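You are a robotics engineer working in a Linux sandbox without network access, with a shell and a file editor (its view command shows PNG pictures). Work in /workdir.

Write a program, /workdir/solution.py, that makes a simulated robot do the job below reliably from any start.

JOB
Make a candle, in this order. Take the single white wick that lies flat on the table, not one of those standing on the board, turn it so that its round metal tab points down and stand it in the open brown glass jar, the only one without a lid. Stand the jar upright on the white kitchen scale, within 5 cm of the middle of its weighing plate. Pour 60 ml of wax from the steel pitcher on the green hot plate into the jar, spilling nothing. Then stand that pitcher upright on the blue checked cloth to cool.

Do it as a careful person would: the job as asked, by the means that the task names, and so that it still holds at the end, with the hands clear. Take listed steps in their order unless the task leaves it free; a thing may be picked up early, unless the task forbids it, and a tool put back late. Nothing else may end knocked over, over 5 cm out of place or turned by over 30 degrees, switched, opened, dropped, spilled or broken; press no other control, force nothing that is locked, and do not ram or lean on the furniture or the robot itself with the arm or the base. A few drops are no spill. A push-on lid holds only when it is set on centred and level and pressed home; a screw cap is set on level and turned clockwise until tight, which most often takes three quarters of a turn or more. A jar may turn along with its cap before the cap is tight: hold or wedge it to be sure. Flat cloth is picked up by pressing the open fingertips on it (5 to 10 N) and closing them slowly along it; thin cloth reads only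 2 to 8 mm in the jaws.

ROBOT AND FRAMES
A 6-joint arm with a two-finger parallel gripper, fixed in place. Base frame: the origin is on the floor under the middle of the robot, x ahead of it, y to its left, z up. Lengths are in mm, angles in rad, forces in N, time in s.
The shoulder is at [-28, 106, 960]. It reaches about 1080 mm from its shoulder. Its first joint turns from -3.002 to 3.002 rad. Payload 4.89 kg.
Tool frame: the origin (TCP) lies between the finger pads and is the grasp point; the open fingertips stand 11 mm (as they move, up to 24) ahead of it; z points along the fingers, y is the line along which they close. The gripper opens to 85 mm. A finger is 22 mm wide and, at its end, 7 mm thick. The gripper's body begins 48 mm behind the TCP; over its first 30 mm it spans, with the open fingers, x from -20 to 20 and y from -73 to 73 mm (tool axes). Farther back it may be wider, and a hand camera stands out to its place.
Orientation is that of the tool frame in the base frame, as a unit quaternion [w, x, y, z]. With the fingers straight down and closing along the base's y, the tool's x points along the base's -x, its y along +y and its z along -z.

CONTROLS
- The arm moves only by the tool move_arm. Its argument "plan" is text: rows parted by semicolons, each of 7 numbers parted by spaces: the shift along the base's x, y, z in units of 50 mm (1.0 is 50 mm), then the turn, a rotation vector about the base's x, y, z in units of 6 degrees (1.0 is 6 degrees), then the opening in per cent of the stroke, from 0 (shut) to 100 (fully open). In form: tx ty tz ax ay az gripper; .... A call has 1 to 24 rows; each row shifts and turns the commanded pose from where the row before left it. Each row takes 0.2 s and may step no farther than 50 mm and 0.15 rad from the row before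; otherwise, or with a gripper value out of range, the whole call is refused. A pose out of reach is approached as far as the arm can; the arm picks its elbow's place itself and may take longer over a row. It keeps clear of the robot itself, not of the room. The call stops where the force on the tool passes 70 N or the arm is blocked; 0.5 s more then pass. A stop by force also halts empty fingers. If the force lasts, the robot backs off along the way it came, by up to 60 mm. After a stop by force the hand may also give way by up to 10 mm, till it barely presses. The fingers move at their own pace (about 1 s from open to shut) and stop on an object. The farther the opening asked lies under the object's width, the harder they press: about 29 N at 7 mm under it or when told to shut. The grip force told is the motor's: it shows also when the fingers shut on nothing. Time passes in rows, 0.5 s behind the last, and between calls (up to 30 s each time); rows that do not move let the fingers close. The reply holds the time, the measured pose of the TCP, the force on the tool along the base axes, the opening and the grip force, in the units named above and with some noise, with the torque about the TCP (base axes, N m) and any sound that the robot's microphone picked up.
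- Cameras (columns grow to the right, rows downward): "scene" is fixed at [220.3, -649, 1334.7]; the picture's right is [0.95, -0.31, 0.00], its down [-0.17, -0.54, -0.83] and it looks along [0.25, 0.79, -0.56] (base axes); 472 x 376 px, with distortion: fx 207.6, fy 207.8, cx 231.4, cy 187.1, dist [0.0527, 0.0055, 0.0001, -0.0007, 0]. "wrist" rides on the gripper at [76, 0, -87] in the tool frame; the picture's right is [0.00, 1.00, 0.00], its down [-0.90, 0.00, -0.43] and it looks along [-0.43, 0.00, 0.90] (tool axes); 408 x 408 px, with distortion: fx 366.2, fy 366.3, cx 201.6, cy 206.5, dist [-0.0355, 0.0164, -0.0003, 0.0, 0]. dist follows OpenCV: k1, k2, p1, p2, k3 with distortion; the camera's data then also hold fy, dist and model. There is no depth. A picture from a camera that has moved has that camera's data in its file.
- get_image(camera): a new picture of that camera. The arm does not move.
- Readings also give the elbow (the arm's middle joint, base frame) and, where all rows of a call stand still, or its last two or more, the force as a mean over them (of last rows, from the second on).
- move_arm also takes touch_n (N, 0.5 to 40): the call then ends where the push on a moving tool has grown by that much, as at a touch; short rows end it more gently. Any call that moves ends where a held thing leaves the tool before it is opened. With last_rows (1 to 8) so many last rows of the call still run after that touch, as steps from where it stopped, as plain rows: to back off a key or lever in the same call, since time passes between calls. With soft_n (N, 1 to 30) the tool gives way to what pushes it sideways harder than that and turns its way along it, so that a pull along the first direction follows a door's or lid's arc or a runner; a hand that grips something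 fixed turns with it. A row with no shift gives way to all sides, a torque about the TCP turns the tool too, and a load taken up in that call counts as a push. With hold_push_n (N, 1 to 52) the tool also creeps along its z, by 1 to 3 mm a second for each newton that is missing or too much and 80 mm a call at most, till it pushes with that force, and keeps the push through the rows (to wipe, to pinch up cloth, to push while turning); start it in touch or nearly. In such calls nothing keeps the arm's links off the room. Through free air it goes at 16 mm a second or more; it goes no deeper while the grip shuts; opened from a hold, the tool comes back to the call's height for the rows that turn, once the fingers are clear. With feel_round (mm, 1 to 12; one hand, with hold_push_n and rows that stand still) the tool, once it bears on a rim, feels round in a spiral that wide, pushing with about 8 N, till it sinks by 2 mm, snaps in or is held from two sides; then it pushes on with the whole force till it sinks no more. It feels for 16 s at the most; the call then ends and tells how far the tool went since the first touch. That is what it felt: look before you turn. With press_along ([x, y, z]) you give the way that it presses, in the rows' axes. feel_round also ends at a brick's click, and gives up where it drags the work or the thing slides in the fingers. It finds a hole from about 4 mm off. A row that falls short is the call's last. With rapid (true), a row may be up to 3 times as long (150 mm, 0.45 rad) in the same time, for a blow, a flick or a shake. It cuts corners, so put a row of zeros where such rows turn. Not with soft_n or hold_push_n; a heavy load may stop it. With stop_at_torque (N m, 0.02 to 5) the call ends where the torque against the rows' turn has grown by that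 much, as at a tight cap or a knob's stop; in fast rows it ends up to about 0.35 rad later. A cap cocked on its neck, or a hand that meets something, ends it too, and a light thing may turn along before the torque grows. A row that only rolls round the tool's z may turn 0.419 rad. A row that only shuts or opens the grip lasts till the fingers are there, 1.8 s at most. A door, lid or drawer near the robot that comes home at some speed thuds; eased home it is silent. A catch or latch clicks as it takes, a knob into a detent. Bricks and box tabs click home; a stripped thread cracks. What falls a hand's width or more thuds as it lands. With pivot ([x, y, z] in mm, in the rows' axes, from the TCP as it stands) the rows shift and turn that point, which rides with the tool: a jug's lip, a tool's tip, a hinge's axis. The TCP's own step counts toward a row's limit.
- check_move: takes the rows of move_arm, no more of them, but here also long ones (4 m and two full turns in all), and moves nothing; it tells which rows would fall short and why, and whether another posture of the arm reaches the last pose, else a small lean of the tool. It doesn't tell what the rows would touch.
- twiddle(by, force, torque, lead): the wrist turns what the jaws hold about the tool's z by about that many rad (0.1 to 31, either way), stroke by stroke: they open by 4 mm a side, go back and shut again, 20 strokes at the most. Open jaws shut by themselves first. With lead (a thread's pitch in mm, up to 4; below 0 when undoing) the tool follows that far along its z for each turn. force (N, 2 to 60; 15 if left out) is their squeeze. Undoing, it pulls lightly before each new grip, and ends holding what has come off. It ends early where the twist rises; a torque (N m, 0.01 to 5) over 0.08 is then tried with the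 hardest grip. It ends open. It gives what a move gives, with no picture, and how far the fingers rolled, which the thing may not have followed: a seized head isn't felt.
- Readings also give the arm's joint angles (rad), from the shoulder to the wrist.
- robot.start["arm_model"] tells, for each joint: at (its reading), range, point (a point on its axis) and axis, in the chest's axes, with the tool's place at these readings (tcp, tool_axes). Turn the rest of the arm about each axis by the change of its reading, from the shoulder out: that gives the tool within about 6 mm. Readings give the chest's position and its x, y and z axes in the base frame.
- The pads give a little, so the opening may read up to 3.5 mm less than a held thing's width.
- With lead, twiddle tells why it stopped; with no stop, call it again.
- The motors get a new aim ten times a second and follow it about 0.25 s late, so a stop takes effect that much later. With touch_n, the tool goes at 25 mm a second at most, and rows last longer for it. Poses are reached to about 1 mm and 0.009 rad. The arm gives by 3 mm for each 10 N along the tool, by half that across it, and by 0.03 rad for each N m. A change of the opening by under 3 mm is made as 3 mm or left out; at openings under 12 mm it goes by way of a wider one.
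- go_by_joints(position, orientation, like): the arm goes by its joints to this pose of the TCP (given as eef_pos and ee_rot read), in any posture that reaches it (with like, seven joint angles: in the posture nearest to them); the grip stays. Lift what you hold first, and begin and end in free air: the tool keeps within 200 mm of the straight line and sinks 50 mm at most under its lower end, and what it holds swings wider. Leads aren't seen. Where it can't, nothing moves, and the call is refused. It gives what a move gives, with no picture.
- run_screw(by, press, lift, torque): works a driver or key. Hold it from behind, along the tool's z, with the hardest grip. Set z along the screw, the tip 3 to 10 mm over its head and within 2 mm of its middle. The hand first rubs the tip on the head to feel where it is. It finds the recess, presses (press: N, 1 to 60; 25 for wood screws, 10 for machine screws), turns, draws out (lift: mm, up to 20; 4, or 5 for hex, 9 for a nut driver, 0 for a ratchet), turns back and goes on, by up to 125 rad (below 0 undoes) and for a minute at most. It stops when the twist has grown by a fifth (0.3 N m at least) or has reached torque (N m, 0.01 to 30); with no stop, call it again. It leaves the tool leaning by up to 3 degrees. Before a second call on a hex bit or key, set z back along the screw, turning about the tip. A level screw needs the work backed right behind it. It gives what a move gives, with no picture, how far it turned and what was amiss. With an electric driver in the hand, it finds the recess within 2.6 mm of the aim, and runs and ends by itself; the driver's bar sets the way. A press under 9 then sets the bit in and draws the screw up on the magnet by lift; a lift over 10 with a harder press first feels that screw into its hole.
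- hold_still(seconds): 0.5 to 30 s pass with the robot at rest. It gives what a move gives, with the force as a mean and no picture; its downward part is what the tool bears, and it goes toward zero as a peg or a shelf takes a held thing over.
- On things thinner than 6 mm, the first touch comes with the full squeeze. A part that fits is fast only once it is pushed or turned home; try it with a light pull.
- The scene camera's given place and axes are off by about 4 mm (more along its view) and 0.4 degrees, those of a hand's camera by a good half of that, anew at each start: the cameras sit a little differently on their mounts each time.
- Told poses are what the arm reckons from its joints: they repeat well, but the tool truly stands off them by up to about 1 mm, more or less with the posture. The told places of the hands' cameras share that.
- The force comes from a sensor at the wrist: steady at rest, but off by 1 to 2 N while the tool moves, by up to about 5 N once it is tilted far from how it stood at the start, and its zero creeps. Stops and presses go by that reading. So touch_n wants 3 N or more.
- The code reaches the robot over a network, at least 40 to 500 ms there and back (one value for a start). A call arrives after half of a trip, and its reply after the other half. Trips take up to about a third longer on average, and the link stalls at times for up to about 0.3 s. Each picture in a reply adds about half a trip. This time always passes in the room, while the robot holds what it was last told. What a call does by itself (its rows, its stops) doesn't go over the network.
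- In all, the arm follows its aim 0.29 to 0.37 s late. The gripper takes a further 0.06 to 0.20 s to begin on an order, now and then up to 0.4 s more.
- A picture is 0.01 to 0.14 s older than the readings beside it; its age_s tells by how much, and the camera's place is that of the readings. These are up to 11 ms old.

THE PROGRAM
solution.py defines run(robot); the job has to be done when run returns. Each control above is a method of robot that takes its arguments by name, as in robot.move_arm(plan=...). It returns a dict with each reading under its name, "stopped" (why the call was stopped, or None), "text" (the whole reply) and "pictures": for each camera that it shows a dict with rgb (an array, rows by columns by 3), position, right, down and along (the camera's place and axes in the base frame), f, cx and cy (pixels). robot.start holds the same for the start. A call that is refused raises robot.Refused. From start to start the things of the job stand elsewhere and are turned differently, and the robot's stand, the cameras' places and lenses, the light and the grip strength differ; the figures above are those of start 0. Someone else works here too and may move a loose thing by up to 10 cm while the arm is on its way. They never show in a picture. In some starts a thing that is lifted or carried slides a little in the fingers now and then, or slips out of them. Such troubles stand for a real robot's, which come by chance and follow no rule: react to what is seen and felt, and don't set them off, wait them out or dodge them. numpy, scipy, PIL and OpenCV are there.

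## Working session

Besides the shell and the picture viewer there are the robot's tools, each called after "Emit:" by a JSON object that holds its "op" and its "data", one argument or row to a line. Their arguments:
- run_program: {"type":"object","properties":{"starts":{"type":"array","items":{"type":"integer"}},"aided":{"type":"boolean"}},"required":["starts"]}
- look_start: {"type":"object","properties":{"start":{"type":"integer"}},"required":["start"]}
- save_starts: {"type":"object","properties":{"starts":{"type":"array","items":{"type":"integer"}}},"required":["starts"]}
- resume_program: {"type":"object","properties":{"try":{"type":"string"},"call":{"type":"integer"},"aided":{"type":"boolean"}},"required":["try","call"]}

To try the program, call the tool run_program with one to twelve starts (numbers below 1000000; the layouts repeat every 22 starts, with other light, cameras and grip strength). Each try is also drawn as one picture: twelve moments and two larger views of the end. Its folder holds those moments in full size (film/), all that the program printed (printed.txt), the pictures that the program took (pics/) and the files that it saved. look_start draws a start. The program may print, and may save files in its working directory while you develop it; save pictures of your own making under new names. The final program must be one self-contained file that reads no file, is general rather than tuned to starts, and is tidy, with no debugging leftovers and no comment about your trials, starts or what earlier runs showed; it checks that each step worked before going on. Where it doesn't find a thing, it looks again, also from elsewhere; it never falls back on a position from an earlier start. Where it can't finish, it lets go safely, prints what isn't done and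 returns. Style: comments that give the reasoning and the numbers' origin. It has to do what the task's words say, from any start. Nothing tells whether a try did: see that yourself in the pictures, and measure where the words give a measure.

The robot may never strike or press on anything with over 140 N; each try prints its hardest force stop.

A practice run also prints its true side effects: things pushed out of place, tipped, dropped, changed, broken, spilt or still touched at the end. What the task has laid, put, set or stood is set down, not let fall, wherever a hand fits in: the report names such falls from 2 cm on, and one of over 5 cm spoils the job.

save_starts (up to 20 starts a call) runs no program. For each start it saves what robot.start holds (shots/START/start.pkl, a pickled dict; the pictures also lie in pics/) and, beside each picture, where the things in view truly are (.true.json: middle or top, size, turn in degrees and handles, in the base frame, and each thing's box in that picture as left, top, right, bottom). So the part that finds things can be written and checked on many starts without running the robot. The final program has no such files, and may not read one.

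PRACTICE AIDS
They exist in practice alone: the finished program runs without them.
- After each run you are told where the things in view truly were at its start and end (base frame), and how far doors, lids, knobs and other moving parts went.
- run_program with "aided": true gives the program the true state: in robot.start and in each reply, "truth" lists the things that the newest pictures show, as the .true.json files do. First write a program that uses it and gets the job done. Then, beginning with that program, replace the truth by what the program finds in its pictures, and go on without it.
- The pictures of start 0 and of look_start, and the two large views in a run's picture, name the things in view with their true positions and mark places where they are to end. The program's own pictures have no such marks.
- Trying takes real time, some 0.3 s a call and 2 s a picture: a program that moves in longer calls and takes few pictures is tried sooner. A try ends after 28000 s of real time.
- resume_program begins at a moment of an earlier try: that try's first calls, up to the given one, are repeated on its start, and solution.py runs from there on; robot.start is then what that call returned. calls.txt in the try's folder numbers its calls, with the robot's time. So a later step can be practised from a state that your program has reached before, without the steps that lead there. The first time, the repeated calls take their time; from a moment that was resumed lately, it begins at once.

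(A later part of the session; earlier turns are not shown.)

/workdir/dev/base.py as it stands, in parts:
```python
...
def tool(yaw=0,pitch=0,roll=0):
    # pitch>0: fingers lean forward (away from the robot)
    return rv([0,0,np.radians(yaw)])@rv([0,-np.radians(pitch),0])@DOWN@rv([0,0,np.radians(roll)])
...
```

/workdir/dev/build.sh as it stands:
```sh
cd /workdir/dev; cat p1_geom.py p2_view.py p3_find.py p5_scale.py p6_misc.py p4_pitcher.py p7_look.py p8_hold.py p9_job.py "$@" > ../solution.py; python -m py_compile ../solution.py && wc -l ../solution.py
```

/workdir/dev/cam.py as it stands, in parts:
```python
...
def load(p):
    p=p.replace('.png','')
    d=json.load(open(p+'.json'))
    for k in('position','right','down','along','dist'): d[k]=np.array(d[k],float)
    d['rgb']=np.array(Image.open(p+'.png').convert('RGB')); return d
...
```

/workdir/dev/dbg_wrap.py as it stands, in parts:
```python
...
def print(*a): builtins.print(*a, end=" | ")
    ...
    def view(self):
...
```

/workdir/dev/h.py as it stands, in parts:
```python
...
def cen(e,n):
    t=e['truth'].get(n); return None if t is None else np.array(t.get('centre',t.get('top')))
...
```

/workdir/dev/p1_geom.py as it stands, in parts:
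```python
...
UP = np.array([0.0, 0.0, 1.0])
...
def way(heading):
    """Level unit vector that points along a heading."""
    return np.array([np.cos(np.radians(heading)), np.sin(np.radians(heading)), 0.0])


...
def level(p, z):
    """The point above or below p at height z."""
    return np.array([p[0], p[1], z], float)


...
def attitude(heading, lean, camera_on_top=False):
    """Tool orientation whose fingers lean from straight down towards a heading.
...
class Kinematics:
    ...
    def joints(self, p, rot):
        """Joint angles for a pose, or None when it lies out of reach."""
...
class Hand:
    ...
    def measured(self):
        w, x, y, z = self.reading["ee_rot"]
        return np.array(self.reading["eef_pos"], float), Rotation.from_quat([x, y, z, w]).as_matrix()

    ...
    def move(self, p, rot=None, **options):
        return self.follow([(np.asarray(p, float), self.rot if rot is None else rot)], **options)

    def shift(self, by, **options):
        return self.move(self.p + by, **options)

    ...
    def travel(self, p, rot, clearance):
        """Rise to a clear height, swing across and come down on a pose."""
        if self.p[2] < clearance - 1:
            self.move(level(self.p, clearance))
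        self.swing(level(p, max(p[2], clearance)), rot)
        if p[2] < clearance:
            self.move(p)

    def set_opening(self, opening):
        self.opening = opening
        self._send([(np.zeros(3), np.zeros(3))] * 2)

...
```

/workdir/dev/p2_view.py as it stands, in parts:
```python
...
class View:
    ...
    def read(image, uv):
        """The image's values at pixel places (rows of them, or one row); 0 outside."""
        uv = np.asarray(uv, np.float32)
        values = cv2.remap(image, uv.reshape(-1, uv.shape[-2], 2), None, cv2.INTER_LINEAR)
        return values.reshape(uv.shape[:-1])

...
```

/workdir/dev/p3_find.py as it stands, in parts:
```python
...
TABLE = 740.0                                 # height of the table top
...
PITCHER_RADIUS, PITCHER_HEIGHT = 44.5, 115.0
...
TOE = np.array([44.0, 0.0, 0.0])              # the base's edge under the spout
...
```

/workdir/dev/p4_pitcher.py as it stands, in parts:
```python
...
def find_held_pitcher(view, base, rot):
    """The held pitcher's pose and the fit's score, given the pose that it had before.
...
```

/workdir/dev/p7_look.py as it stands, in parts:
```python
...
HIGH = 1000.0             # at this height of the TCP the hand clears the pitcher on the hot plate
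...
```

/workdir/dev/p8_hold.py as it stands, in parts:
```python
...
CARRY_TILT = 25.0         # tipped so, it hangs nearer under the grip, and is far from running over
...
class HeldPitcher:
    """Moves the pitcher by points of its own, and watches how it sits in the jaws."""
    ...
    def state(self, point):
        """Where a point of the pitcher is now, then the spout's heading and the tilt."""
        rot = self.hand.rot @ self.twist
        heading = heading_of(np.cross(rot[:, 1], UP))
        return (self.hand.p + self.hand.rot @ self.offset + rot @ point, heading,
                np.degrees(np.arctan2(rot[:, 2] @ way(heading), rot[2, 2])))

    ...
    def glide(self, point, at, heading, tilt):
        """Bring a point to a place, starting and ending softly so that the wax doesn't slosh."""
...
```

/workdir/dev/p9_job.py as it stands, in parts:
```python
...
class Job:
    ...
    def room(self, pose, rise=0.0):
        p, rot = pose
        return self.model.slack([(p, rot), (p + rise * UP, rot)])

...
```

Emit:
{"op": "run_program", "data": {
  "starts": [8,14,16,17,18,19,20,21],
  "aided": true
}}

```text
start 8: the program ran to its end; ended at 461 s after 219 calls; force stops 0; side effects: none; picture: runs/035_start8/film.png
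truly, at the start (base frame, mm): waxed wick middle [545.0, 56.0, 745.0], turned -90.0 degrees; candle jar middle [544.0, 235.0, 783.0], turned 34.0 degrees; kitchen scale pan top [828.0, 440.0, 758.0], turned -90.0 degrees; pouring pitcher middle [1048.0, 58.0, 871.0], turned -122.0 degrees; cleaning cloth middle [750.0, -287.0, 741.0], its own corners [[615.0, -165.0, 741.0], [629.0, -421.0, 741.0], [884.0, -410.0, 741.0], [873.0, -151.0, 742.0]], 100% lying open
truly, at the end (base frame, mm): pouring pitcher middle [725.0, -287.0, 798.0], turned 8.0 degrees; cleaning cloth middle [752.0, -287.0, 741.0], its own corners [[617.0, -165.0, 741.0], [630.0, -420.0, 741.0], [885.0, -411.0, 741.0], [875.0, -151.0, 742.0]], 100% lying open; teaspoon middle [710.0, -70.0, 747.0], turned -80.0 degrees
truly, parts that move: kitchen scale tare button slides from 0 (shut) to 2 (open) mm: -0 at the start, -0 to -0 on the way, -0 at the end; heat dial turns from 0 (shut) to 150 (open) degrees: 0 at the start, 0 to 0 on the way, 0 at the end
Trouble (stand the jar on the scale): the arm stopped short: stopped in row 15: the held thing left the tool; the commanded pose is now the measured one | Poured 54 g of wax, which is 61 ml. | The candle is made. | pics 57 zoom 1.032 lean [2, 3] |

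start 14: the program ran to its end; ended at 595 s after 187 calls; force stops 0; side effects: none; picture: runs/035_start14/film.png
truly, at the start (base frame, mm): waxed wick middle [445.0, 106.0, 745.0], turned -90.0 degrees; candle jar middle [432.0, 342.0, 783.0], turned -27.0 degrees; kitchen scale pan top [728.0, 490.0, 758.0], turned -90.0 degrees; pouring pitcher middle [992.0, 122.0, 871.0], turned 61.0 degrees; cleaning cloth middle [650.0, -237.0, 741.0], its own corners [[515.0, -115.0, 741.0], [529.0, -371.0, 741.0], [784.0, -360.0, 741.0], [773.0, -101.0, 742.0]], 100% lying open; kitchen scale tare button middle [624.0, 435.0, 759.0], slid to -0.0 (shut 0.0, open 2.0); jar lid middle [450.0, 550.0, 747.0], turned -90.0 degrees
truly, at the end (base frame, mm): waxed wick middle [445.0, 106.0, 745.0], turned -90.0 degrees; candle jar middle [432.0, 342.0, 783.0], turned -27.0 degrees; kitchen scale pan top [728.0, 490.0, 758.0], turned -90.0 degrees; pouring pitcher middle [992.0, 122.0, 871.0], turned 61.0 degrees; cleaning cloth middle [650.0, -237.0, 741.0], its own corners [[515.0, -115.0, 741.0], [529.0, -371.0, 741.0], [784.0, -360.0, 741.0], [773.0, -101.0, 742.0]], 100% lying open; petal bowl middle [720.0, -10.0, 768.0], turned -90.0 degrees; heat dial middle [844.0, 110.0, 771.0], turned to 0.0 degrees (shut 0.0, open 150.0); hot plate middle [970.0, 110.0, 777.0], turned -90.0 degrees; spray bottle trigger middle [942.0, -355.0, 965.0], turned to -0.0 degrees (shut 0.0, open 20.0); soy wax block middle [728.0, 172.0, 751.0], turned -90.0 degrees; teaspoon middle [610.0, -20.0, 747.0], turned -80.0 degrees; soy wax block middle [678.0, 172.0, 751.0], turned -84.0 degrees; spray bottle middle [930.0, -320.0, 875.0], turned 110.0 degrees
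truly, parts that move: kitchen scale tare button slides from 0 (shut) to 2 (open) mm: -0 at the start, -0 to -0 on the way, -0 at the end; heat dial turns from 0 (shut) to 150 (open) degrees: 0 at the start, 0 to 0 on the way, 0 at the end; spray bottle trigger turns from 0 (shut) to 20 (open) degrees: -0 at the start, -0 to -0 on the way, -0 at the end
Trouble (stand the wick in the jar): the wick could not be made out | Trouble (stand the wick in the jar): not found: wick | Trouble (stand the wick in the jar): not found: wick | Not done: stand the wick in the jar; stand the jar on the scale; pour 60 ml of wax; stand the pitcher on the cloth | pics 83 zoom 1.015 lean [] |

start 16: the program ran to its end; ended at 379 s after 201 calls; force stops 0; side effects: none; picture: runs/035_start16/film.png
truly, at the start (base frame, mm): waxed wick middle [495.0, 106.0, 745.0], turned -90.0 degrees; candle jar middle [589.0, 246.0, 783.0], turned -115.0 degrees; kitchen scale pan top [778.0, 490.0, 758.0], turned -90.0 degrees; pouring pitcher middle [1035.0, 126.0, 871.0], turned 120.0 degrees; cleaning cloth middle [700.0, -237.0, 741.0], its own corners [[565.0, -115.0, 741.0], [579.0, -371.0, 741.0], [834.0, -360.0, 741.0], [823.0, -101.0, 742.0]], 100% lying open; soy wax block middle [728.0, 172.0, 751.0], turned -84.0 degrees; petal bowl middle [770.0, -10.0, 768.0], turned -90.0 degrees; teaspoon middle [660.0, -20.0, 747.0], turned -80.0 degrees; soy wax block middle [725.0, 230.0, 751.0], turned -82.0 degrees; soy wax block middle [778.0, 172.0, 751.0], turned -90.0 degrees; wax tray middle [750.0, 230.0, 749.0], turned -87.0 degrees
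truly, at the end (base frame, mm): candle jar middle [800.0, 491.0, 801.0], turned -61.0 degrees; kitchen scale pan top [778.0, 490.0, 758.0], turned -90.0 degrees; pouring pitcher middle [680.0, -236.0, 798.0], turned 5.0 degrees; cleaning cloth middle [700.0, -237.0, 741.0], its own corners [[565.0, -115.0, 741.0], [579.0, -371.0, 741.0], [834.0, -360.0, 741.0], [823.0, -101.0, 742.0]], 100% lying open; teaspoon middle [660.0, -20.0, 747.0], turned -80.0 degrees; petal bowl middle [770.0, -10.0, 768.0], turned -90.0 degrees; spray bottle trigger middle [993.0, -354.0, 965.0], turned to -0.0 degrees (shut 0.0, open 20.0)
truly, parts that move: heat dial turns from 0 (shut) to 150 (open) degrees: 0 at the start, 0 to 0 on the way, 0 at the end; kitchen scale tare button slides from 0 (shut) to 2 (open) mm: -0 at the start, -0 to -0 on the way, -0 at the end; spray bottle trigger turns from 0 (shut) to 20 (open) degrees: -0 at the start, -0 to -0 on the way, -0 at the end
Poured 51 g of wax, which is 58 ml. | The candle is made. | pics 56 zoom 1.010 lean [2, 3] |

start 17: the program ran to its end; ended at 354 s after 183 calls; force stops 0; side effects: none; picture: runs/035_start17/film.png
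truly, at the start (base frame, mm): candle jar middle [532.0, 231.0, 783.0], turned 151.0 degrees; kitchen scale pan top [778.0, 490.0, 758.0], turned -90.0 degrees; pouring pitcher middle [1021.0, 127.0, 871.0], turned 126.0 degrees; cleaning cloth middle [700.0, -237.0, 741.0], its own corners [[565.0, -115.0, 741.0], [579.0, -371.0, 741.0], [834.0, -360.0, 741.0], [823.0, -101.0, 742.0]], 100% lying open
truly, at the end (base frame, mm): candle jar middle [799.0, 490.0, 801.0], turned -143.0 degrees; kitchen scale pan top [778.0, 490.0, 758.0], turned -90.0 degrees; pouring pitcher middle [678.0, -231.0, 798.0], turned 5.0 degrees; cleaning cloth middle [700.0, -237.0, 741.0], its own corners [[565.0, -115.0, 741.0], [579.0, -371.0, 741.0], [834.0, -360.0, 741.0], [823.0, -101.0, 742.0]], 100% lying open; teaspoon middle [660.0, -20.0, 747.0], turned -80.0 degrees; petal bowl middle [770.0, -10.0, 768.0], turned -90.0 degrees
truly, parts that move: heat dial turns from 0 (shut) to 150 (open) degrees: 0 at the start, 0 to 0 on the way, 0 at the end; kitchen scale tare button slides from 0 (shut) to 2 (open) mm: -0 at the start, -0 to -0 on the way, -0 at the end; spray bottle trigger turns from 0 (shut) to 20 (open) degrees: -0 at the start, -0 to -0 on the way, -0 at the end
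Poured 52 g of wax, which is 59 ml. | The candle is made. | pics 49 zoom 1.020 lean [0, 0] |

start 18: the program ran to its end; ended at 336 s after 175 calls; force stops 0; side effects: none; picture: runs/035_start18/film.png
truly, at the start (base frame, mm): waxed wick middle [495.0, 56.0, 745.0], turned -90.0 degrees; candle jar middle [594.0, 397.0, 783.0], turned 105.0 degrees; kitchen scale pan top [778.0, 440.0, 758.0], turned -90.0 degrees; pouring pitcher middle [1024.0, 86.0, 871.0], turned -20.0 degrees; cleaning cloth middle [700.0, -287.0, 741.0], its own corners [[565.0, -165.0, 741.0], [579.0, -421.0, 741.0], [834.0, -410.0, 741.0], [823.0, -151.0, 742.0]], 100% lying open; petal bowl middle [770.0, -60.0, 768.0], turned -90.0 degrees; teaspoon middle [660.0, -70.0, 747.0], turned -80.0 degrees; soy wax block middle [728.0, 122.0, 751.0], turned -84.0 degrees; soy wax block middle [778.0, 122.0, 751.0], turned -90.0 degrees; soy wax block middle [725.0, 180.0, 751.0], turned -82.0 degrees; wax tray middle [750.0, 180.0, 749.0], turned -87.0 degrees; soy wax block middle [775.0, 180.0, 751.0], turned -88.0 degrees; heat dial middle [894.0, 60.0, 771.0], turned to 0.0 degrees (shut 0.0, open 150.0); soy wax block middle [722.0, 238.0, 751.0], turned -93.0 degrees; soy wax block middle [772.0, 238.0, 751.0], turned -86.0 degrees
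truly, at the end (base frame, mm): candle jar middle [801.0, 439.0, 801.0], turned 119.0 degrees; kitchen scale pan top [778.0, 440.0, 758.0], turned -90.0 degrees; pouring pitcher middle [682.0, -279.0, 798.0], turned 1.0 degrees; cleaning cloth middle [700.0, -287.0, 741.0], its own corners [[565.0, -165.0, 741.0], [579.0, -421.0, 741.0], [834.0, -410.0, 741.0], [823.0, -151.0, 742.0]], 100% lying open; teaspoon middle [660.0, -70.0, 747.0], turned -80.0 degrees; petal bowl middle [770.0, -60.0, 768.0], turned -90.0 degrees; spray bottle trigger middle [993.0, -404.0, 965.0], turned to -0.0 degrees (shut 0.0, open 20.0)
truly, parts that move: heat dial turns from 0 (shut) to 150 (open) degrees: 0 at the start, 0 to 0 on the way, 0 at the end; kitchen scale tare button slides from 0 (shut) to 2 (open) mm: -0 at the start, -0 to -0 on the way, -0 at the end; spray bottle trigger turns from 0 (shut) to 20 (open) degrees: -0 at the start, -0 to -0 on the way, -0 at the end
Poured 54 g of wax, which is 61 ml. | The candle is made. | pics 49 zoom 1.020 lean [0, 0] |

start 19: the program ran to its end; ended at 302 s after 188 calls; force stops 0; side effects: none; picture: runs/035_start19/film.png
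truly, at the start (base frame, mm): waxed wick middle [495.0, 56.0, 745.0], turned -90.0 degrees; candle jar middle [585.0, 254.0, 783.0], turned -86.0 degrees; kitchen scale pan top [778.0, 440.0, 758.0], turned -90.0 degrees; pouring pitcher middle [1005.0, 61.0, 871.0], turned -32.0 degrees; cleaning cloth middle [700.0, -287.0, 741.0], its own corners [[565.0, -165.0, 741.0], [579.0, -421.0, 741.0], [834.0, -410.0, 741.0], [823.0, -151.0, 742.0]], 100% lying open; soy wax block middle [728.0, 122.0, 751.0], turned -84.0 degrees; petal bowl middle [770.0, -60.0, 768.0], turned -90.0 degrees; soy wax block middle [725.0, 180.0, 751.0], turned -82.0 degrees; teaspoon middle [660.0, -70.0, 747.0], turned -80.0 degrees; soy wax block middle [778.0, 122.0, 751.0], turned -90.0 degrees; wax tray middle [750.0, 180.0, 749.0], turned -87.0 degrees; soy wax block middle [775.0, 180.0, 751.0], turned -88.0 degrees; soy wax block middle [722.0, 238.0, 751.0], turned -93.0 degrees; soy wax block middle [772.0, 238.0, 751.0], turned -86.0 degrees; heat dial middle [894.0, 60.0, 771.0], turned to 0.0 degrees (shut 0.0, open 150.0)
truly, at the end (base frame, mm): candle jar middle [801.0, 439.0, 801.0], turned -31.0 degrees; kitchen scale pan top [778.0, 440.0, 758.0], turned -90.0 degrees; pouring pitcher middle [1000.0, 69.0, 871.0], turned -31.0 degrees; cleaning cloth middle [700.0, -287.0, 741.0], its own corners [[565.0, -165.0, 741.0], [579.0, -421.0, 741.0], [834.0, -410.0, 741.0], [823.0, -151.0, 742.0]], 100% lying open; hot plate middle [1020.0, 60.0, 777.0], turned -90.0 degrees; heat dial middle [894.0, 60.0, 771.0], turned to 0.0 degrees (shut 0.0, open 150.0); soy wax block middle [778.0, 122.0, 751.0], turned -90.0 degrees; pouring pitcher middle [1039.0, 288.0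, 797.0], turned 30.0 degrees; soy wax block middle [775.0, 180.0, 751.0], turned -88.0 degrees; wax tray middle [750.0, 180.0, 749.0], turned -87.0 degrees; soy wax block middle [728.0, 122.0, 751.0], turned -84.0 degrees; soy wax block middle [772.0, 238.0, 751.0], turned -86.0 degrees; petal bowl middle [770.0, -60.0, 768.0], turned -90.0 degrees; soy wax block middle [725.0, 180.0, 751.0], turned -82.0 degrees; soy wax block middle [722.0, 238.0, 751.0], turned -93.0 degrees; hot plate cord middle [1106.0, -146.0, 748.0]
truly, parts that move: heat dial turns from 0 (shut) to 150 (open) degrees: 0 at the start, 0 to 0 on the way, 0 at the end; kitchen scale tare button slides from 0 (shut) to 2 (open) mm: -0 at the start, -0 to -0 on the way, -0 at the end; spray bottle trigger turns from 0 (shut) to 20 (open) degrees: -0 at the start, -0 to -0 on the way, -0 at the end
Trouble (pour 60 ml of wax): the pitcher's way lies out of reach | Trouble (pour 60 ml of wax): the pitcher's way lies out of reach | Trouble (pour 60 ml of wax): the pitcher's way lies out of reach | Not done: pour 60 ml of wax; stand the pitcher on the cloth | pics 54 zoom 1.020 lean [3, 0] |

start 20: the program ran to its end; ended at 331 s after 169 calls; force stops 0; side effects: none; picture: runs/035_start20/film.png
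truly, at the start (base frame, mm): waxed wick middle [495.0, 106.0, 745.0], turned -90.0 degrees; candle jar middle [563.0, 262.0, 783.0], turned -126.0 degrees; kitchen scale pan top [778.0, 490.0, 758.0], turned -90.0 degrees; pouring pitcher middle [1030.0, 85.0, 871.0], turned 28.0 degrees; cleaning cloth middle [700.0, -237.0, 741.0], its own corners [[565.0, -115.0, 741.0], [579.0, -371.0, 741.0], [834.0, -360.0, 741.0], [823.0, -101.0, 742.0]], 100% lying open; soy wax block middle [728.0, 172.0, 751.0], turned -84.0 degrees; soy wax block middle [725.0, 230.0, 751.0], turned -82.0 degrees; soy wax block middle [722.0, 288.0, 751.0], turned -93.0 degrees; wax tray middle [750.0, 230.0, 749.0], turned -87.0 degrees; soy wax block middle [778.0, 172.0, 751.0], turned -90.0 degrees; soy wax block middle [775.0, 230.0, 751.0], turned -88.0 degrees; soy wax block middle [772.0, 288.0, 751.0], turned -86.0 degrees; teaspoon middle [660.0, -20.0, 747.0], turned -80.0 degrees
truly, at the end (base frame, mm): candle jar middle [801.0, 493.0, 801.0], turned -71.0 degrees; kitchen scale pan top [778.0, 490.0, 758.0], turned -90.0 degrees; pouring pitcher middle [681.0, -235.0, 798.0], turned 5.0 degrees; cleaning cloth middle [700.0, -237.0, 741.0], its own corners [[565.0, -115.0, 741.0], [579.0, -371.0, 741.0], [834.0, -360.0, 741.0], [823.0, -101.0, 742.0]], 100% lying open; teaspoon middle [660.0, -20.0, 747.0], turned -80.0 degrees; petal bowl middle [770.0, -10.0, 768.0], turned -90.0 degrees; spray bottle trigger middle [992.0, -355.0, 965.0], turned to -0.0 degrees (shut 0.0, open 20.0)
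truly, parts that move: heat dial turns from 0 (shut) to 150 (open) degrees: 0 at the start, 0 to 0 on the way, 0 at the end; kitchen scale tare button slides from 0 (shut) to 2 (open) mm: -0 at the start, -0 to -0 on the way, -0 at the end; spray bottle trigger turns from 0 (shut) to 20 (open) degrees: -0 at the start, -0 to -0 on the way, -0 at the end
Poured 53 g of wax, which is 60 ml. | The candle is made. | pics 51 zoom 1.002 lean [3, 0] |

start 21: the program ran to its end; ended at 359 s after 202 calls; force stops 0; side effects: pitcher tipped; spilled 122 ml or g; pitcher was dropped, not set down; something was spilt; picture: runs/035_start21/film.png
truly, at the start (base frame, mm): waxed wick middle [445.0, 56.0, 745.0], turned -90.0 degrees; candle jar middle [407.0, 275.0, 783.0], turned -56.0 degrees; kitchen scale pan top [728.0, 440.0, 758.0], turned -90.0 degrees; pouring pitcher middle [988.0, 27.0, 871.0], turned 175.0 degrees; cleaning cloth middle [650.0, -287.0, 741.0], its own corners [[515.0, -165.0, 741.0], [529.0, -421.0, 741.0], [784.0, -410.0, 741.0], [773.0, -151.0, 742.0]], 100% lying open; teaspoon middle [610.0, -70.0, 747.0], turned -80.0 degrees; petal bowl middle [720.0, -60.0, 768.0], turned -90.0 degrees; spray bottle middle [930.0, -370.0, 875.0], turned 110.0 degrees
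truly, at the end (base frame, mm): candle jar middle [747.0, 440.0, 801.0], turned -141.0 degrees; kitchen scale pan top [728.0, 440.0, 758.0], turned -90.0 degrees; pouring pitcher middle [804.0, -77.0, 775.0], turned -109.0 degrees; cleaning cloth middle [650.0, -287.0, 741.0], its own corners [[515.0, -165.0, 741.0], [528.0, -421.0, 741.0], [784.0, -410.0, 741.0], [773.0, -151.0, 741.0]], 100% lying open; heat dial middle [844.0, 60.0, 771.0], turned to 0.6 degrees (shut 0.0, open 150.0); petal bowl middle [686.0, -79.0, 768.0], turned -97.0 degrees; hot plate middle [970.0, 60.0, 777.0], turned -90.0 degrees; soy wax block middle [728.0, 122.0, 751.0], turned -90.0 degrees; soy wax block middle [678.0, 122.0, 751.0], turned -84.0 degrees; soy wax block middle [725.0, 180.0, 751.0], turned -88.0 degrees; teaspoon middle [610.0, -70.0, 747.0], turned -80.0 degrees; wax tray middle [700.0, 180.0, 749.0], turned -87.0 degrees; soy wax block middle [675.0, 180.0, 751.0], turned -82.0 degrees
truly, parts that move: heat dial turns from 0 (shut) to 150 (open) degrees: 0 at the start, 0 to 0.6 on the way, 0.6 at the end; kitchen scale tare button slides from 0 (shut) to 2 (open) mm: -0 at the start, -0 to -0 on the way, -0 at the end; spray bottle trigger turns from 0 (shut) to 20 (open) degrees: -0 at the start, -0 to -0 on the way, -0 at the end
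Trouble (pour 60 ml of wax): the arm stopped short: stopped in row 9: the held thing left the tool; the commanded pose is now the measured one | Trouble (pour 60 ml of wax): not found: pitcher | Trouble (pour 60 ml of wax): not found: pitcher | Not done: pour 60 ml of wax; stand the pitcher on the cloth | pics 62 zoom 1.025 lean [0, 0] |
```

```bash
cd /workdir; cat > dev/res.py <<'E'
exec(open('/workdir/dev/h.py').read())
d=sys.argv[1]; L=pickle.load(open('/workdir/runs/'+d+'/data.pkl','rb'))
calls=[l.split()[0] for l in open('/workdir/runs/'+d+'/calls.txt') if 'get_image' in l]
a,b=(int(x) for x in sys.argv[2].split('-')); names=sys.argv[3:]
def f(n,r):
    if r is None: return 'None'
    if n=='find_held_pitcher': return '%s tilt %.1f s%.2f'%(r[0].round(),np.degrees(np.arccos(r[1][2,2])),r[2])
    if isinstance(r,tuple): return '%s h%.0f s%.2f'%(r[0].round(),r[1],r[2])
    return str(np.round(r,1))
for i in range(a,min(b+1,len(L))):
    e=L[i]; off=len(calls)-len(L)
    print(i,'c'+calls[i+off],e['tag'][-26:],'t%.0f w%.1f'%(e['time'],e['width']),e['pose'][0].round(),'; '.join(n[5:]+' '+f(n,r) for n,r in e['res']),
      *[(cen(e,n).round().tolist(),e['truth'][n].get('yaw'),e['truth'][n].get('tilt')) for n in e['truth'] if any(k in n for k in names) ])
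E
python3 dev/res.py 035_start21 18-34 'pouring'; python3 dev/res.py 035_start8 13-22 'candle jar' 'waxed wick'
```

```text
18 c70 main.jar_to_scale.move_jar t133 w84.9 [439. 213. 866.] jar [406. 275. 740.] h0 s0.80 ([988.0, 27.0, 871.0], 175.0, 0)
19 c80 locate.locate.look t157 w85.1 [718. 435. 999.] scale 196; scale None; scale None; scale None; scale [729. 440. 758.] h-0 s0.80; scale 196 ([988.0, 27.0, 871.0], 175.0, 0)
20 c82 locate.locate.look t159 w85.1 [734. 432. 995.] jar [746. 440. 758.] h0 s0.94; lean 0.0 ([988.0, 27.0, 871.0], 175.0, 0)
21 c86 locate.locate.look t168 w85.1 [ 896.    8. 1060.] pitcher [963.  28. 814.] h175 s0.76 ([988.0, 27.0, 871.0], 175.0, 0)
22 c100 locate.locate.look t198 w85.1 [ 884.   46. 1060.] pitcher [944.  70. 814.] h86 s0.74 ([945.0, 46.0, 871.0], 86.0, 0)
23 c113 locate.locate.look t226 w85.1 [ 884.   47. 1060.] pitcher [944.  68. 814.] h48 s0.75 ([930.0, 51.0, 871.0], 48.0, 0)
24 c116 _as_main.pour.take_pitcher t230 w40.5 [852. -32. 929.] pitcher [945.  66. 814.] h46 s0.61 ([930.0, 51.0, 871.0], 48.0, 0)
25 c119 pour.take_pitcher.__init__ t235 w12.4 [898.  18. 906.] held_pitcher [942.  65. 814.] tilt 1.3 s0.88 ([930.0, 52.0, 871.0], 46.0, 0)
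26 c122 take_pitcher.lift.watch t240 w12.4 [932.  53. 975.] held_pitcher [947.  70. 862.] tilt 24.9 s0.88 ([952.0, 73.0, 924.0], 46.0, 25)
27 c123 _module_as_main.pour.watch t240 w12.4 [932.  53. 975.] held_pitcher [947.  70. 862.] tilt 24.9 s0.88 ([952.0, 73.0, 925.0], 46.0, 25)
28 c129 locate.locate.look t250 w85.1 [681. 386. 987.] scale 196; scale None; scale None; scale None; scale [728. 440. 758.] h-0 s0.81 ([804.0, -77.0, 775.0], -109.0, 90)
29 c131 locate.locate.look t252 w85.1 [696. 383. 975.] jar [746. 440. 758.] h0 s0.93 ([804.0, -77.0, 775.0], -109.0, 90)
30 c134 locate.locate.look t254 w85.1 [681. 386. 987.] scale 196; scale None; scale None; scale None; scale [728. 440. 758.] h-0 s0.81; scale 196 ([804.0, -77.0, 775.0], -109.0, 90)
31 c136 locate.locate.look t256 w85.1 [696. 384. 975.] jar [746. 440. 758.] h0 s0.93 ([804.0, -77.0, 775.0], -109.0, 90)
32 c139 locate.locate.look t260 w85.1 [ 881.   45. 1059.] pitcher None ([804.0, -77.0, 775.0], -109.0, 90)
33 c141 locate.locate.look t262 w85.1 [ 844.   32. 1203.] pitcher None ([804.0, -77.0, 775.0], -109.0, 90)
34 c143 locate.survey.look t266 w85.1 [ 472.   72. 1008.] pitcher None ([804.0, -77.0, 775.0], -109.0, 90)
13 c46 locate.locate.look t100 w85.1 [478. 203. 957.] jar [544. 233. 740.] h0 s0.95 ([542.0, 236.0, 805.0], 114.0, 0) ([544.0, 235.0, 783.0], 34.0, 0)
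14 c50 main.jar_to_scale.move_jar t109 w85.1 [485. 273. 866.] jar [550. 233. 740.] h0 s0.76 ([542.0, 236.0, 805.0], 114.0, 0) ([544.0, 235.0, 783.0], 34.0, 0)
15 c63 locate.locate.look t140 w85.1 [778. 387. 988.] scale 0; scale None; scale None; scale None; scale [832. 441. 758.] h-2 s0.85 ([520.0, 269.0, 805.0], 152.0, 0) ([521.0, 270.0, 783.0], 64.0, 0)
16 c67 locate.locate.look t147 w85.1 [476. 201. 958.] jar [521. 267. 740.] h0 s0.90 ([520.0, 269.0, 805.0], 152.0, 0) ([521.0, 270.0, 783.0], 64.0, 0)
17 c72 main.jar_to_scale.move_jar t159 w85.1 [546. 201. 866.] jar [520. 273. 740.] h0 s0.75 ([520.0, 269.0, 805.0], 152.0, 0) ([521.0, 270.0, 783.0], 64.0, 0)
18 c82 locate.locate.look t187 w85.1 [781. 390. 988.] scale 196; scale None; scale None; scale None; scale [832. 441. 758.] h-2 s0.81; scale 196 ([853.0, 443.0, 823.0], 72.0, 0) ([855.0, 442.0, 801.0], -17.0, 0)
19 c84 locate.locate.look t190 w85.1 [798. 388. 975.] jar [855. 440. 758.] h0 s0.92; lean 3.2 ([853.0, 443.0, 823.0], 72.0, 0) ([855.0, 442.0, 801.0], -17.0, 0)
20 c87 locate.locate.look t195 w85.1 [ 969.   15. 1060.] pitcher [1034.   37.  814.] h-122 s0.78 ([853.0, 443.0, 823.0], 72.0, 0) ([855.0, 442.0, 801.0], -17.0, 0)
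21 c101 locate.locate.look t231 w85.1 [ 992.   34. 1060.] pitcher [1053.   53.  814.] h140 s0.80 ([853.0, 443.0, 823.0], 72.0, 0) ([855.0, 442.0, 801.0], -17.0, 0)
22 c113 locate.locate.look t260 w84.8 [ 990.   34. 1060.] pitcher [1053.   53.  814.] h82 s0.80 ([853.0, 443.0, 823.0], 72.0, 0) ([855.0, 442.0, 801.0], -17.0, 0)
```

View /workdir/runs/035_start21/film.png

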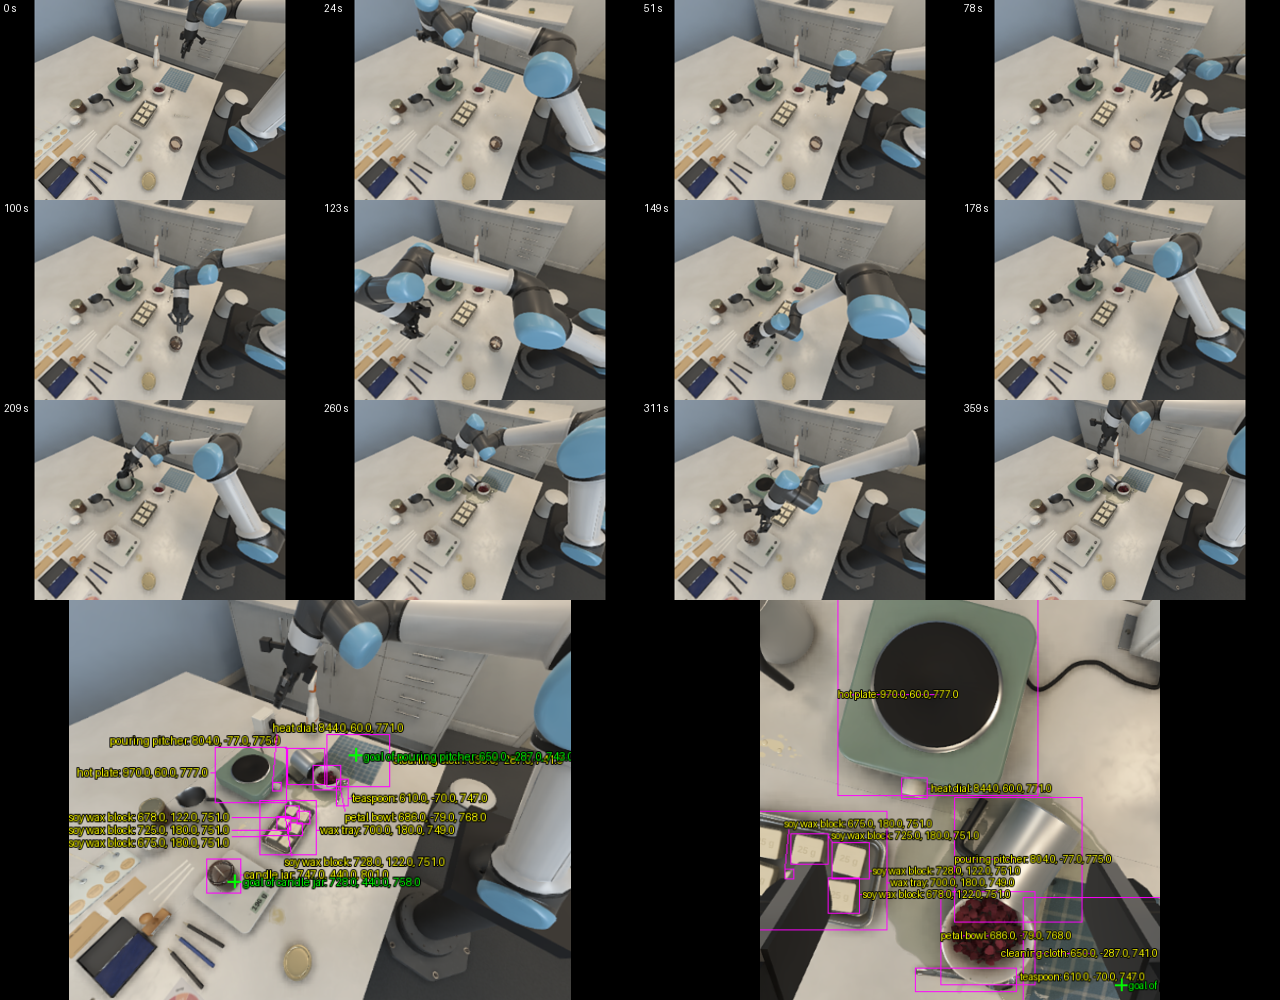

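```bash
cd /workdir; sed -n 117,127p runs/035_start21/calls.txt | tr '\n' ';'; cat > /tmp/tail.py <<'E'
def run(robot):
    import pickle
    job=Job(robot); hand=job.hand; hand.opening=0; hand.zoom=1.025
    print(robot.start['gripper_force'], robot.start['force'], robot.start['wrist_torque'], robot.start['width'])
    pitcher=HeldPitcher(hand); heading=79
    jar=np.array([746.,440,758]); log=[]
    toe=jar - 75 * way(heading) + 110 * way(heading + 90)
    start, oh, _ = pitcher.state(TOE); height = TABLE + PITCHER_HEIGHT + 25
    def show():
        v=hand.view(); r=hand.reading; p,tool=v.tool
        b,rot,s=find_held_pitcher(v,p+tool@pitcher.seen[0],tool@pitcher.seen[1])
        print('t%.1f'%r['time'],p.round(),r['force'],r['wrist_torque'],r['width'],r['gripper_force'],'tilt %.1f s%.2f'%(np.degrees(np.arccos(rot[2,2])),s))
        log.append(dict(pic=robot.get_image(camera='wrist')['pictures']['wrist'],tag=''))
    try:
        pitcher.glide(TOE, level(start, height), oh, CARRY_TILT); show()
        for t in np.linspace(0,1,13)[1:]:
            pitcher.glide(TOE, level(start+t*(toe-start), height), oh+t*(heading-oh), CARRY_TILT); show()
    except Trouble as t: print(t, hand.reading['text'][:330]); show()
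    pickle.dump(log,open('data.pkl','wb'))
E
sh dev/build.sh /tmp/tail.py
```

```text
117 232.9 s move_arm;118 234.6 s move_arm;119 234.7 s get_image;120 238.7 s move_arm;121 240.2 s move_arm;122 240.3 s get_image;123 240.4 s get_image;124 242.0 s move_arm;125 244.4 s move_arm;126 245.9 s move_arm;127 249.3 s move_arm;1473 ../solution.py
```

Emit:
{"op": "resume_program", "data": {
  "try": "035_start21",
  "call": 123
}}

```text
start 21: the program ran to its end; ended at 245 s after 7 calls; force stops 0; side effects: pitcher tipped; spilled 102 ml or g; pitcher was dropped, not set down; something was spilt; picture: runs/036_start21/film.png
truly, at the start (base frame, mm): waxed wick middle [445.0, 56.0, 745.0], turned -90.0 degrees; candle jar middle [407.0, 275.0, 783.0], turned -56.0 degrees; kitchen scale pan top [728.0, 440.0, 758.0], turned -90.0 degrees; pouring pitcher middle [988.0, 27.0, 871.0], turned 175.0 degrees; cleaning cloth middle [650.0, -287.0, 741.0], its own corners [[515.0, -165.0, 741.0], [529.0, -421.0, 741.0], [784.0, -410.0, 741.0], [773.0, -151.0, 742.0]], 100% lying open; teaspoon middle [610.0, -70.0, 747.0], turned -80.0 degrees; petal bowl middle [720.0, -60.0, 768.0], turned -90.0 degrees; spray bottle middle [930.0, -370.0, 875.0], turned 110.0 degrees
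truly, at the end (base frame, mm): candle jar middle [747.0, 440.0, 801.0], turned -141.0 degrees; kitchen scale pan top [728.0, 440.0, 758.0], turned -90.0 degrees; pouring pitcher middle [747.0, 50.0, 791.0], turned 46.0 degrees; cleaning cloth middle [650.0, -287.0, 741.0], its own corners [[515.0, -165.0, 741.0], [529.0, -421.0, 741.0], [784.0, -410.0, 741.0], [773.0, -151.0, 742.0]], 100% lying open; hot plate middle [970.0, 60.0, 777.0], turned -90.0 degrees; heat dial middle [844.0, 60.0, 771.0], turned to -0.0 degrees (shut 0.0, open 150.0); soy wax block middle [728.0, 122.0, 751.0], turned -90.0 degrees; pouring pitcher middle [989.0, 288.0, 797.0], turned 30.0 degrees; soy wax block middle [725.0, 180.0, 751.0], turned -88.0 degrees; petal bowl middle [720.0, -60.0, 768.0], turned -90.0 degrees; wax tray middle [700.0, 180.0, 749.0], turned -87.0 degrees; soy wax block middle [722.0, 238.0, 751.0], turned -86.0 degrees; soy wax block middle [675.0, 184.0, 751.0], turned -83.0 degrees; hot plate cord middle [1056.0, -146.0, 748.0]; soy wax block middle [672.0, 238.0, 751.0], turned -93.0 degrees; hot plate plug middle [1088.0, -230.0, 802.0], turned -90.0 degrees
truly, parts that move: heat dial turns from 0 (shut) to 150 (open) degrees: 0 at the start, 0 to 0 on the way, -0 at the end; kitchen scale tare button slides from 0 (shut) to 2 (open) mm: -0 at the start, -0 to -0 on the way, -0 at the end
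28.8 [0.4, -1.2, -0.4] [-0.16, 0.34, 0.08] 12.4
t242.2 [ 932.   54. 1012.] [0.1, -1.2, -0.7] [-0.15, 0.29, 0.07] 12.4 28.8 tilt 25.3 s0.86
the arm stopped short: stopped in row 4: the held thing left the tool; the commanded pose is now the measured one time: 244.3
eef_pos: [904.9, 75.1, 1011.9]
ee_rot: [-0.159, 0.842, 0.379, 0.349]
force: [-0.2, -1.1, 2.8]
wrist_torque: [-0.09, 0.16, 0.04]
width: 0.0
gripper_force: 20.5
joint angles: [-0.257, 0.681, 0.0, 1.278, 2.379, 0.883, 2.189]
elbow: [321.0, -60.9, 1289.9]
joints allow a turn about the tool's z of: [0.873, -5.236]
chest p
t244.3 [ 905.   75. 1012.] [-0.2, -1.1, 2.8] [-0.09, 0.16, 0.04] 0.0 20.5 tilt 23.6 s0.32
```

```bash
cd /workdir; cat > /tmp/tail.py <<'E'
def run(robot):
    import pickle
    job=Job(robot); hand=job.hand; hand.zoom=1.025; log=[]
    base=np.array([930.+23.5*np.cos(np.radians(48)),51+23.5*np.sin(np.radians(48)),814]); hd=48
    def show():
        r=robot.get_image(camera='wrist'); log.append(dict(pic=r['pictures']['wrist'],tag='')); 
        T=[(t['centre'],t.get('yaw'),t.get('tilt')) for t in r['truth'] if t['name']=='pouring pitcher'][:1]; r=hand.reading
        print('t%.1f'%r['time'],hand.p.round(),r['force'],r['wrist_torque'],r['width'],T)
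    rot=attitude(hd-90,84,True)
    p=base-87*way(hd)+79*UP+4*rot[:,2]
    print(job.room((p,rot)))
    hand.opening=34
    hand.travel(p-70*rot[:,2],rot,HIGH); show()
    print(hand.move(p,speed=25,touch=4)); hand.set_opening(0); show()
    try:
        hand.move(p+30*UP,attitude(hd-90,92,True),speed=20,turn_speed=5); show()
        hand.shift(40*UP,speed=40); show()
        for k in range(6):
            hand.shift(np.array([-30,35,0]),speed=40); show()
    except Trouble as t: print(t); show()
    pickle.dump(log,open('data.pkl','wb'))
E
sh dev/build.sh /tmp/tail.py
```

```text
1475 ../solution.py
```

Emit:
{"op": "resume_program", "data": {
  "try": "035_start21",
  "call": 113,
  "aided": true
}}

```text
start 21: the program ran to its end; ended at 249 s after 11 calls; force stops 0; side effects: wax tray was pushed out of place; wax tray is still touched; picture: runs/037_start21/film.png
truly, at the start (base frame, mm): waxed wick middle [445.0, 56.0, 745.0], turned -90.0 degrees; candle jar middle [407.0, 275.0, 783.0], turned -56.0 degrees; kitchen scale pan top [728.0, 440.0, 758.0], turned -90.0 degrees; pouring pitcher middle [988.0, 27.0, 871.0], turned 175.0 degrees; cleaning cloth middle [650.0, -287.0, 741.0], its own corners [[515.0, -165.0, 741.0], [529.0, -421.0, 741.0], [784.0, -410.0, 741.0], [773.0, -151.0, 742.0]], 100% lying open; teaspoon middle [610.0, -70.0, 747.0], turned -80.0 degrees; petal bowl middle [720.0, -60.0, 768.0], turned -90.0 degrees; spray bottle middle [930.0, -370.0, 875.0], turned 110.0 degrees
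truly, at the end (base frame, mm): candle jar middle [747.0, 440.0, 801.0], turned -141.0 degrees; kitchen scale pan top [728.0, 440.0, 758.0], turned -90.0 degrees; pouring pitcher middle [944.0, 37.0, 871.0], turned 64.0 degrees; cleaning cloth middle [650.0, -287.0, 741.0], its own corners [[515.0, -165.0, 741.0], [529.0, -421.0, 741.0], [784.0, -410.0, 741.0], [773.0, -151.0, 742.0]], 100% lying open; hot plate middle [970.0, 60.0, 777.0], turned -90.0 degrees; petal bowl middle [725.0, -75.0, 768.0], turned -95.0 degrees; soy wax block middle [781.0, 136.0, 751.0], turned -88.0 degrees; wax tray middle [756.0, 136.0, 749.0], turned -87.0 degrees; soy wax block middle [778.0, 194.0, 751.0], turned -86.0 degrees; hot plate cord middle [1056.0, -146.0, 748.0]; soy wax block middle [728.0, 194.0, 751.0], turned -94.0 degrees; hot plate plug middle [1088.0, -230.0, 802.0], turned -90.0 degrees; teaspoon middle [610.0, -70.0, 747.0], turned -80.0 degrees; pouring pitcher middle [989.0, 288.0, 797.0], turned 30.0 degrees; spray bottle middle [930.0, -370.0, 875.0], turned 110.0 degrees
truly, parts that move: heat dial turns from 0 (shut) to 150 (open) degrees: 0 at the start, 0 to 0 on the way, 0 at the end; kitchen scale tare button slides from 0 (shut) to 2 (open) mm: -0 at the start, -0 to -0 on the way, -0 at the end
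0.015028584897513575
t239.9 [839.  48. 900.] [-0.4, -2.4, -3.2] [-0.33, -0.27, 0.23] 33.6 [([930.0, 51.0, 871.0], 48.0, 0)]
False
t245.2 [890.   1. 893.] [-0.1, -2.6, -3.5] [-0.36, -0.27, 0.22] 0.0 [([944.0, 37.0, 871.0], 64.0, 0)]
the arm stopped short: out of reach
t248.4 [890.   2. 910.] [-0.3, -3.3, -3.5] [-0.37, -0.28, 0.32] 0.0 [([944.0, 37.0, 871.0], 64.0, 0)]
```

```bash
cd /workdir; python3 - <<'E'
s=open('/tmp/tail.py').read()
s=s.replace('''    rot=attitude(hd-90,84,True)''','''    rot=attitude(hd-90,90,True)''')
s=s.replace('''    hand.travel(p-70*rot[:,2],rot,HIGH); show()
''','''    pre=level(p-70*rot[:,2],1080); q=hand.model.joints(pre,rot)
    like=[q[0],q[1]-0.1,0,q[2]-0.4,q[3]-np.pi,-q[4],(q[5]+2*np.pi)%(2*np.pi)-np.pi]
    x,y,z,w=Rotation.from_matrix(rot).as_quat()
    hand.reading=robot.go_by_joints(position=list(pre),orientation=[w,x,y,z],like=like); print(np.round(like,2),hand.reading['joint angles'])
    hand.p,hand.rot=hand.measured()
    hand.move(p-70*rot[:,2],rot,speed=100); show()
''').replace("hand.move(p+30*UP,attitude(hd-90,92,True),speed=20,turn_speed=5)","hand.move(p+30*UP,speed=20)")
open('/tmp/tail.py','w').write(s)
E
sh dev/build.sh /tmp/tail.py
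```

```text
1480 ../solution.py
```

Emit:
{"op": "resume_program", "data": {
  "try": "035_start21",
  "call": 113,
  "aided": true
}}

```text
start 21: the program ran to its end; ended at 257 s after 22 calls; force stops 0; side effects: pitcher is still touched; picture: runs/038_start21/film.png
truly, at the start (base frame, mm): waxed wick middle [445.0, 56.0, 745.0], turned -90.0 degrees; candle jar middle [407.0, 275.0, 783.0], turned -56.0 degrees; kitchen scale pan top [728.0, 440.0, 758.0], turned -90.0 degrees; pouring pitcher middle [988.0, 27.0, 871.0], turned 175.0 degrees; cleaning cloth middle [650.0, -287.0, 741.0], its own corners [[515.0, -165.0, 741.0], [529.0, -421.0, 741.0], [784.0, -410.0, 741.0], [773.0, -151.0, 742.0]], 100% lying open; teaspoon middle [610.0, -70.0, 747.0], turned -80.0 degrees; petal bowl middle [720.0, -60.0, 768.0], turned -90.0 degrees; spray bottle middle [930.0, -370.0, 875.0], turned 110.0 degrees
truly, at the end (base frame, mm): candle jar middle [747.0, 440.0, 801.0], turned -141.0 degrees; kitchen scale pan top [728.0, 440.0, 758.0], turned -90.0 degrees; pouring pitcher middle [751.0, 258.0, 945.0], turned 48.0 degrees; cleaning cloth middle [650.0, -287.0, 741.0], its own corners [[515.0, -165.0, 741.0], [529.0, -421.0, 741.0], [784.0, -410.0, 741.0], [773.0, -151.0, 742.0]], 100% lying open; wax tray middle [700.0, 180.0, 749.0], turned -87.0 degrees; heat dial middle [844.0, 60.0, 771.0], turned to 0.0 degrees (shut 0.0, open 150.0); kitchen scale tare button middle [624.0, 385.0, 759.0], slid to -0.0 (shut 0.0, open 2.0); kitchen scale middle [710.0, 440.0, 749.0], turned -90.0 degrees; petal bowl middle [720.0, -60.0, 768.0], turned -90.0 degrees; pouring pitcher middle [989.0, 288.0, 797.0], turned 30.0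 degrees; hot plate middle [970.0, 60.0, 777.0], turned -90.0 degrees; blotter strip middle [880.0, 530.0, 740.0], turned -86.0 degrees; pen middle [711.0, 580.0, 744.0], turned 6.0 degrees; blotter strip middle [904.0, 526.0, 740.0], turned -91.0 degrees; blotter strip middle [928.0, 522.0, 740.0], turned -96.0 degrees; jar lid middle [450.0, 500.0, 747.0], turned -90.0 degrees
truly, parts that move: heat dial turns from 0 (shut) to 150 (open) degrees: 0 at the start, 0 to 0 on the way, 0 at the end; kitchen scale tare button slides from 0 (shut) to 2 (open) mm: -0 at the start, -0 to -0 on the way, -0 at the end
-0.0872626535897929
[ 0.12  0.76  0.    1.02  0.71 -2.43  0.  ] [0.126, 0.623, 0.0, 1.269, 0.318, -2.429, 0.005]
t234.3 [838.  48. 893.] [0.5, -2.7, -3.4] [-0.4, -0.25, 0.19] 33.6 [([930.0, 51.0, 871.0], 48.0, 0)]
False
t239.7 [890.   1. 893.] [0.1, -2.4, -3.3] [-0.58, -0.08, 0.18] 13.6 [([930.0, 49.0, 874.0], 48.0, 2)]
t242.2 [890.   1. 923.] [-0.1, -3.7, -7.1] [-0.65, -0.15, 0.33] 13.6 [([931.0, 49.0, 905.0], 48.0, 3)]
t244.0 [890.   1. 963.] [0.1, -3.1, -7.1] [-0.65, -0.15, 0.25] 13.6 [([931.0, 50.0, 945.0], 48.0, 3)]
t246.2 [860.  36. 963.] [0.8, -3.2, -6.4] [-0.59, -0.07, 0.2] 13.6 [([901.0, 84.0, 945.0], 48.0, 3)]
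t248.3 [830.  71. 963.] [0.8, -3.0, -6.6] [-0.59, -0.11, 0.18] 13.6 [([871.0, 119.0, 946.0], 48.0, 3)]
t250.3 [800. 106. 963.] [0.5, -2.1, -6.4] [-0.57, -0.08, 0.11] 13.6 [([841.0, 154.0, 945.0], 48.0, 3)]
t252.3 [770. 141. 963.] [0.5, -2.8, -6.2] [-0.56, -0.04, 0.18] 13.6 [([811.0, 188.0, 945.0], 48.0, 3)]
t254.3 [740. 176. 963.] [0.9, -3.2, -6.3] [-0.57, -0.06, 0.19] 13.6 [([781.0, 223.0, 945.0], 48.0, 3)]
t256.4 [710. 211. 963.] [0.8, -2.9, -5.9] [-0.53, -0.01, 0.17] 13.6 [([751.0, 258.0, 945.0], 48.0, 3)]
```

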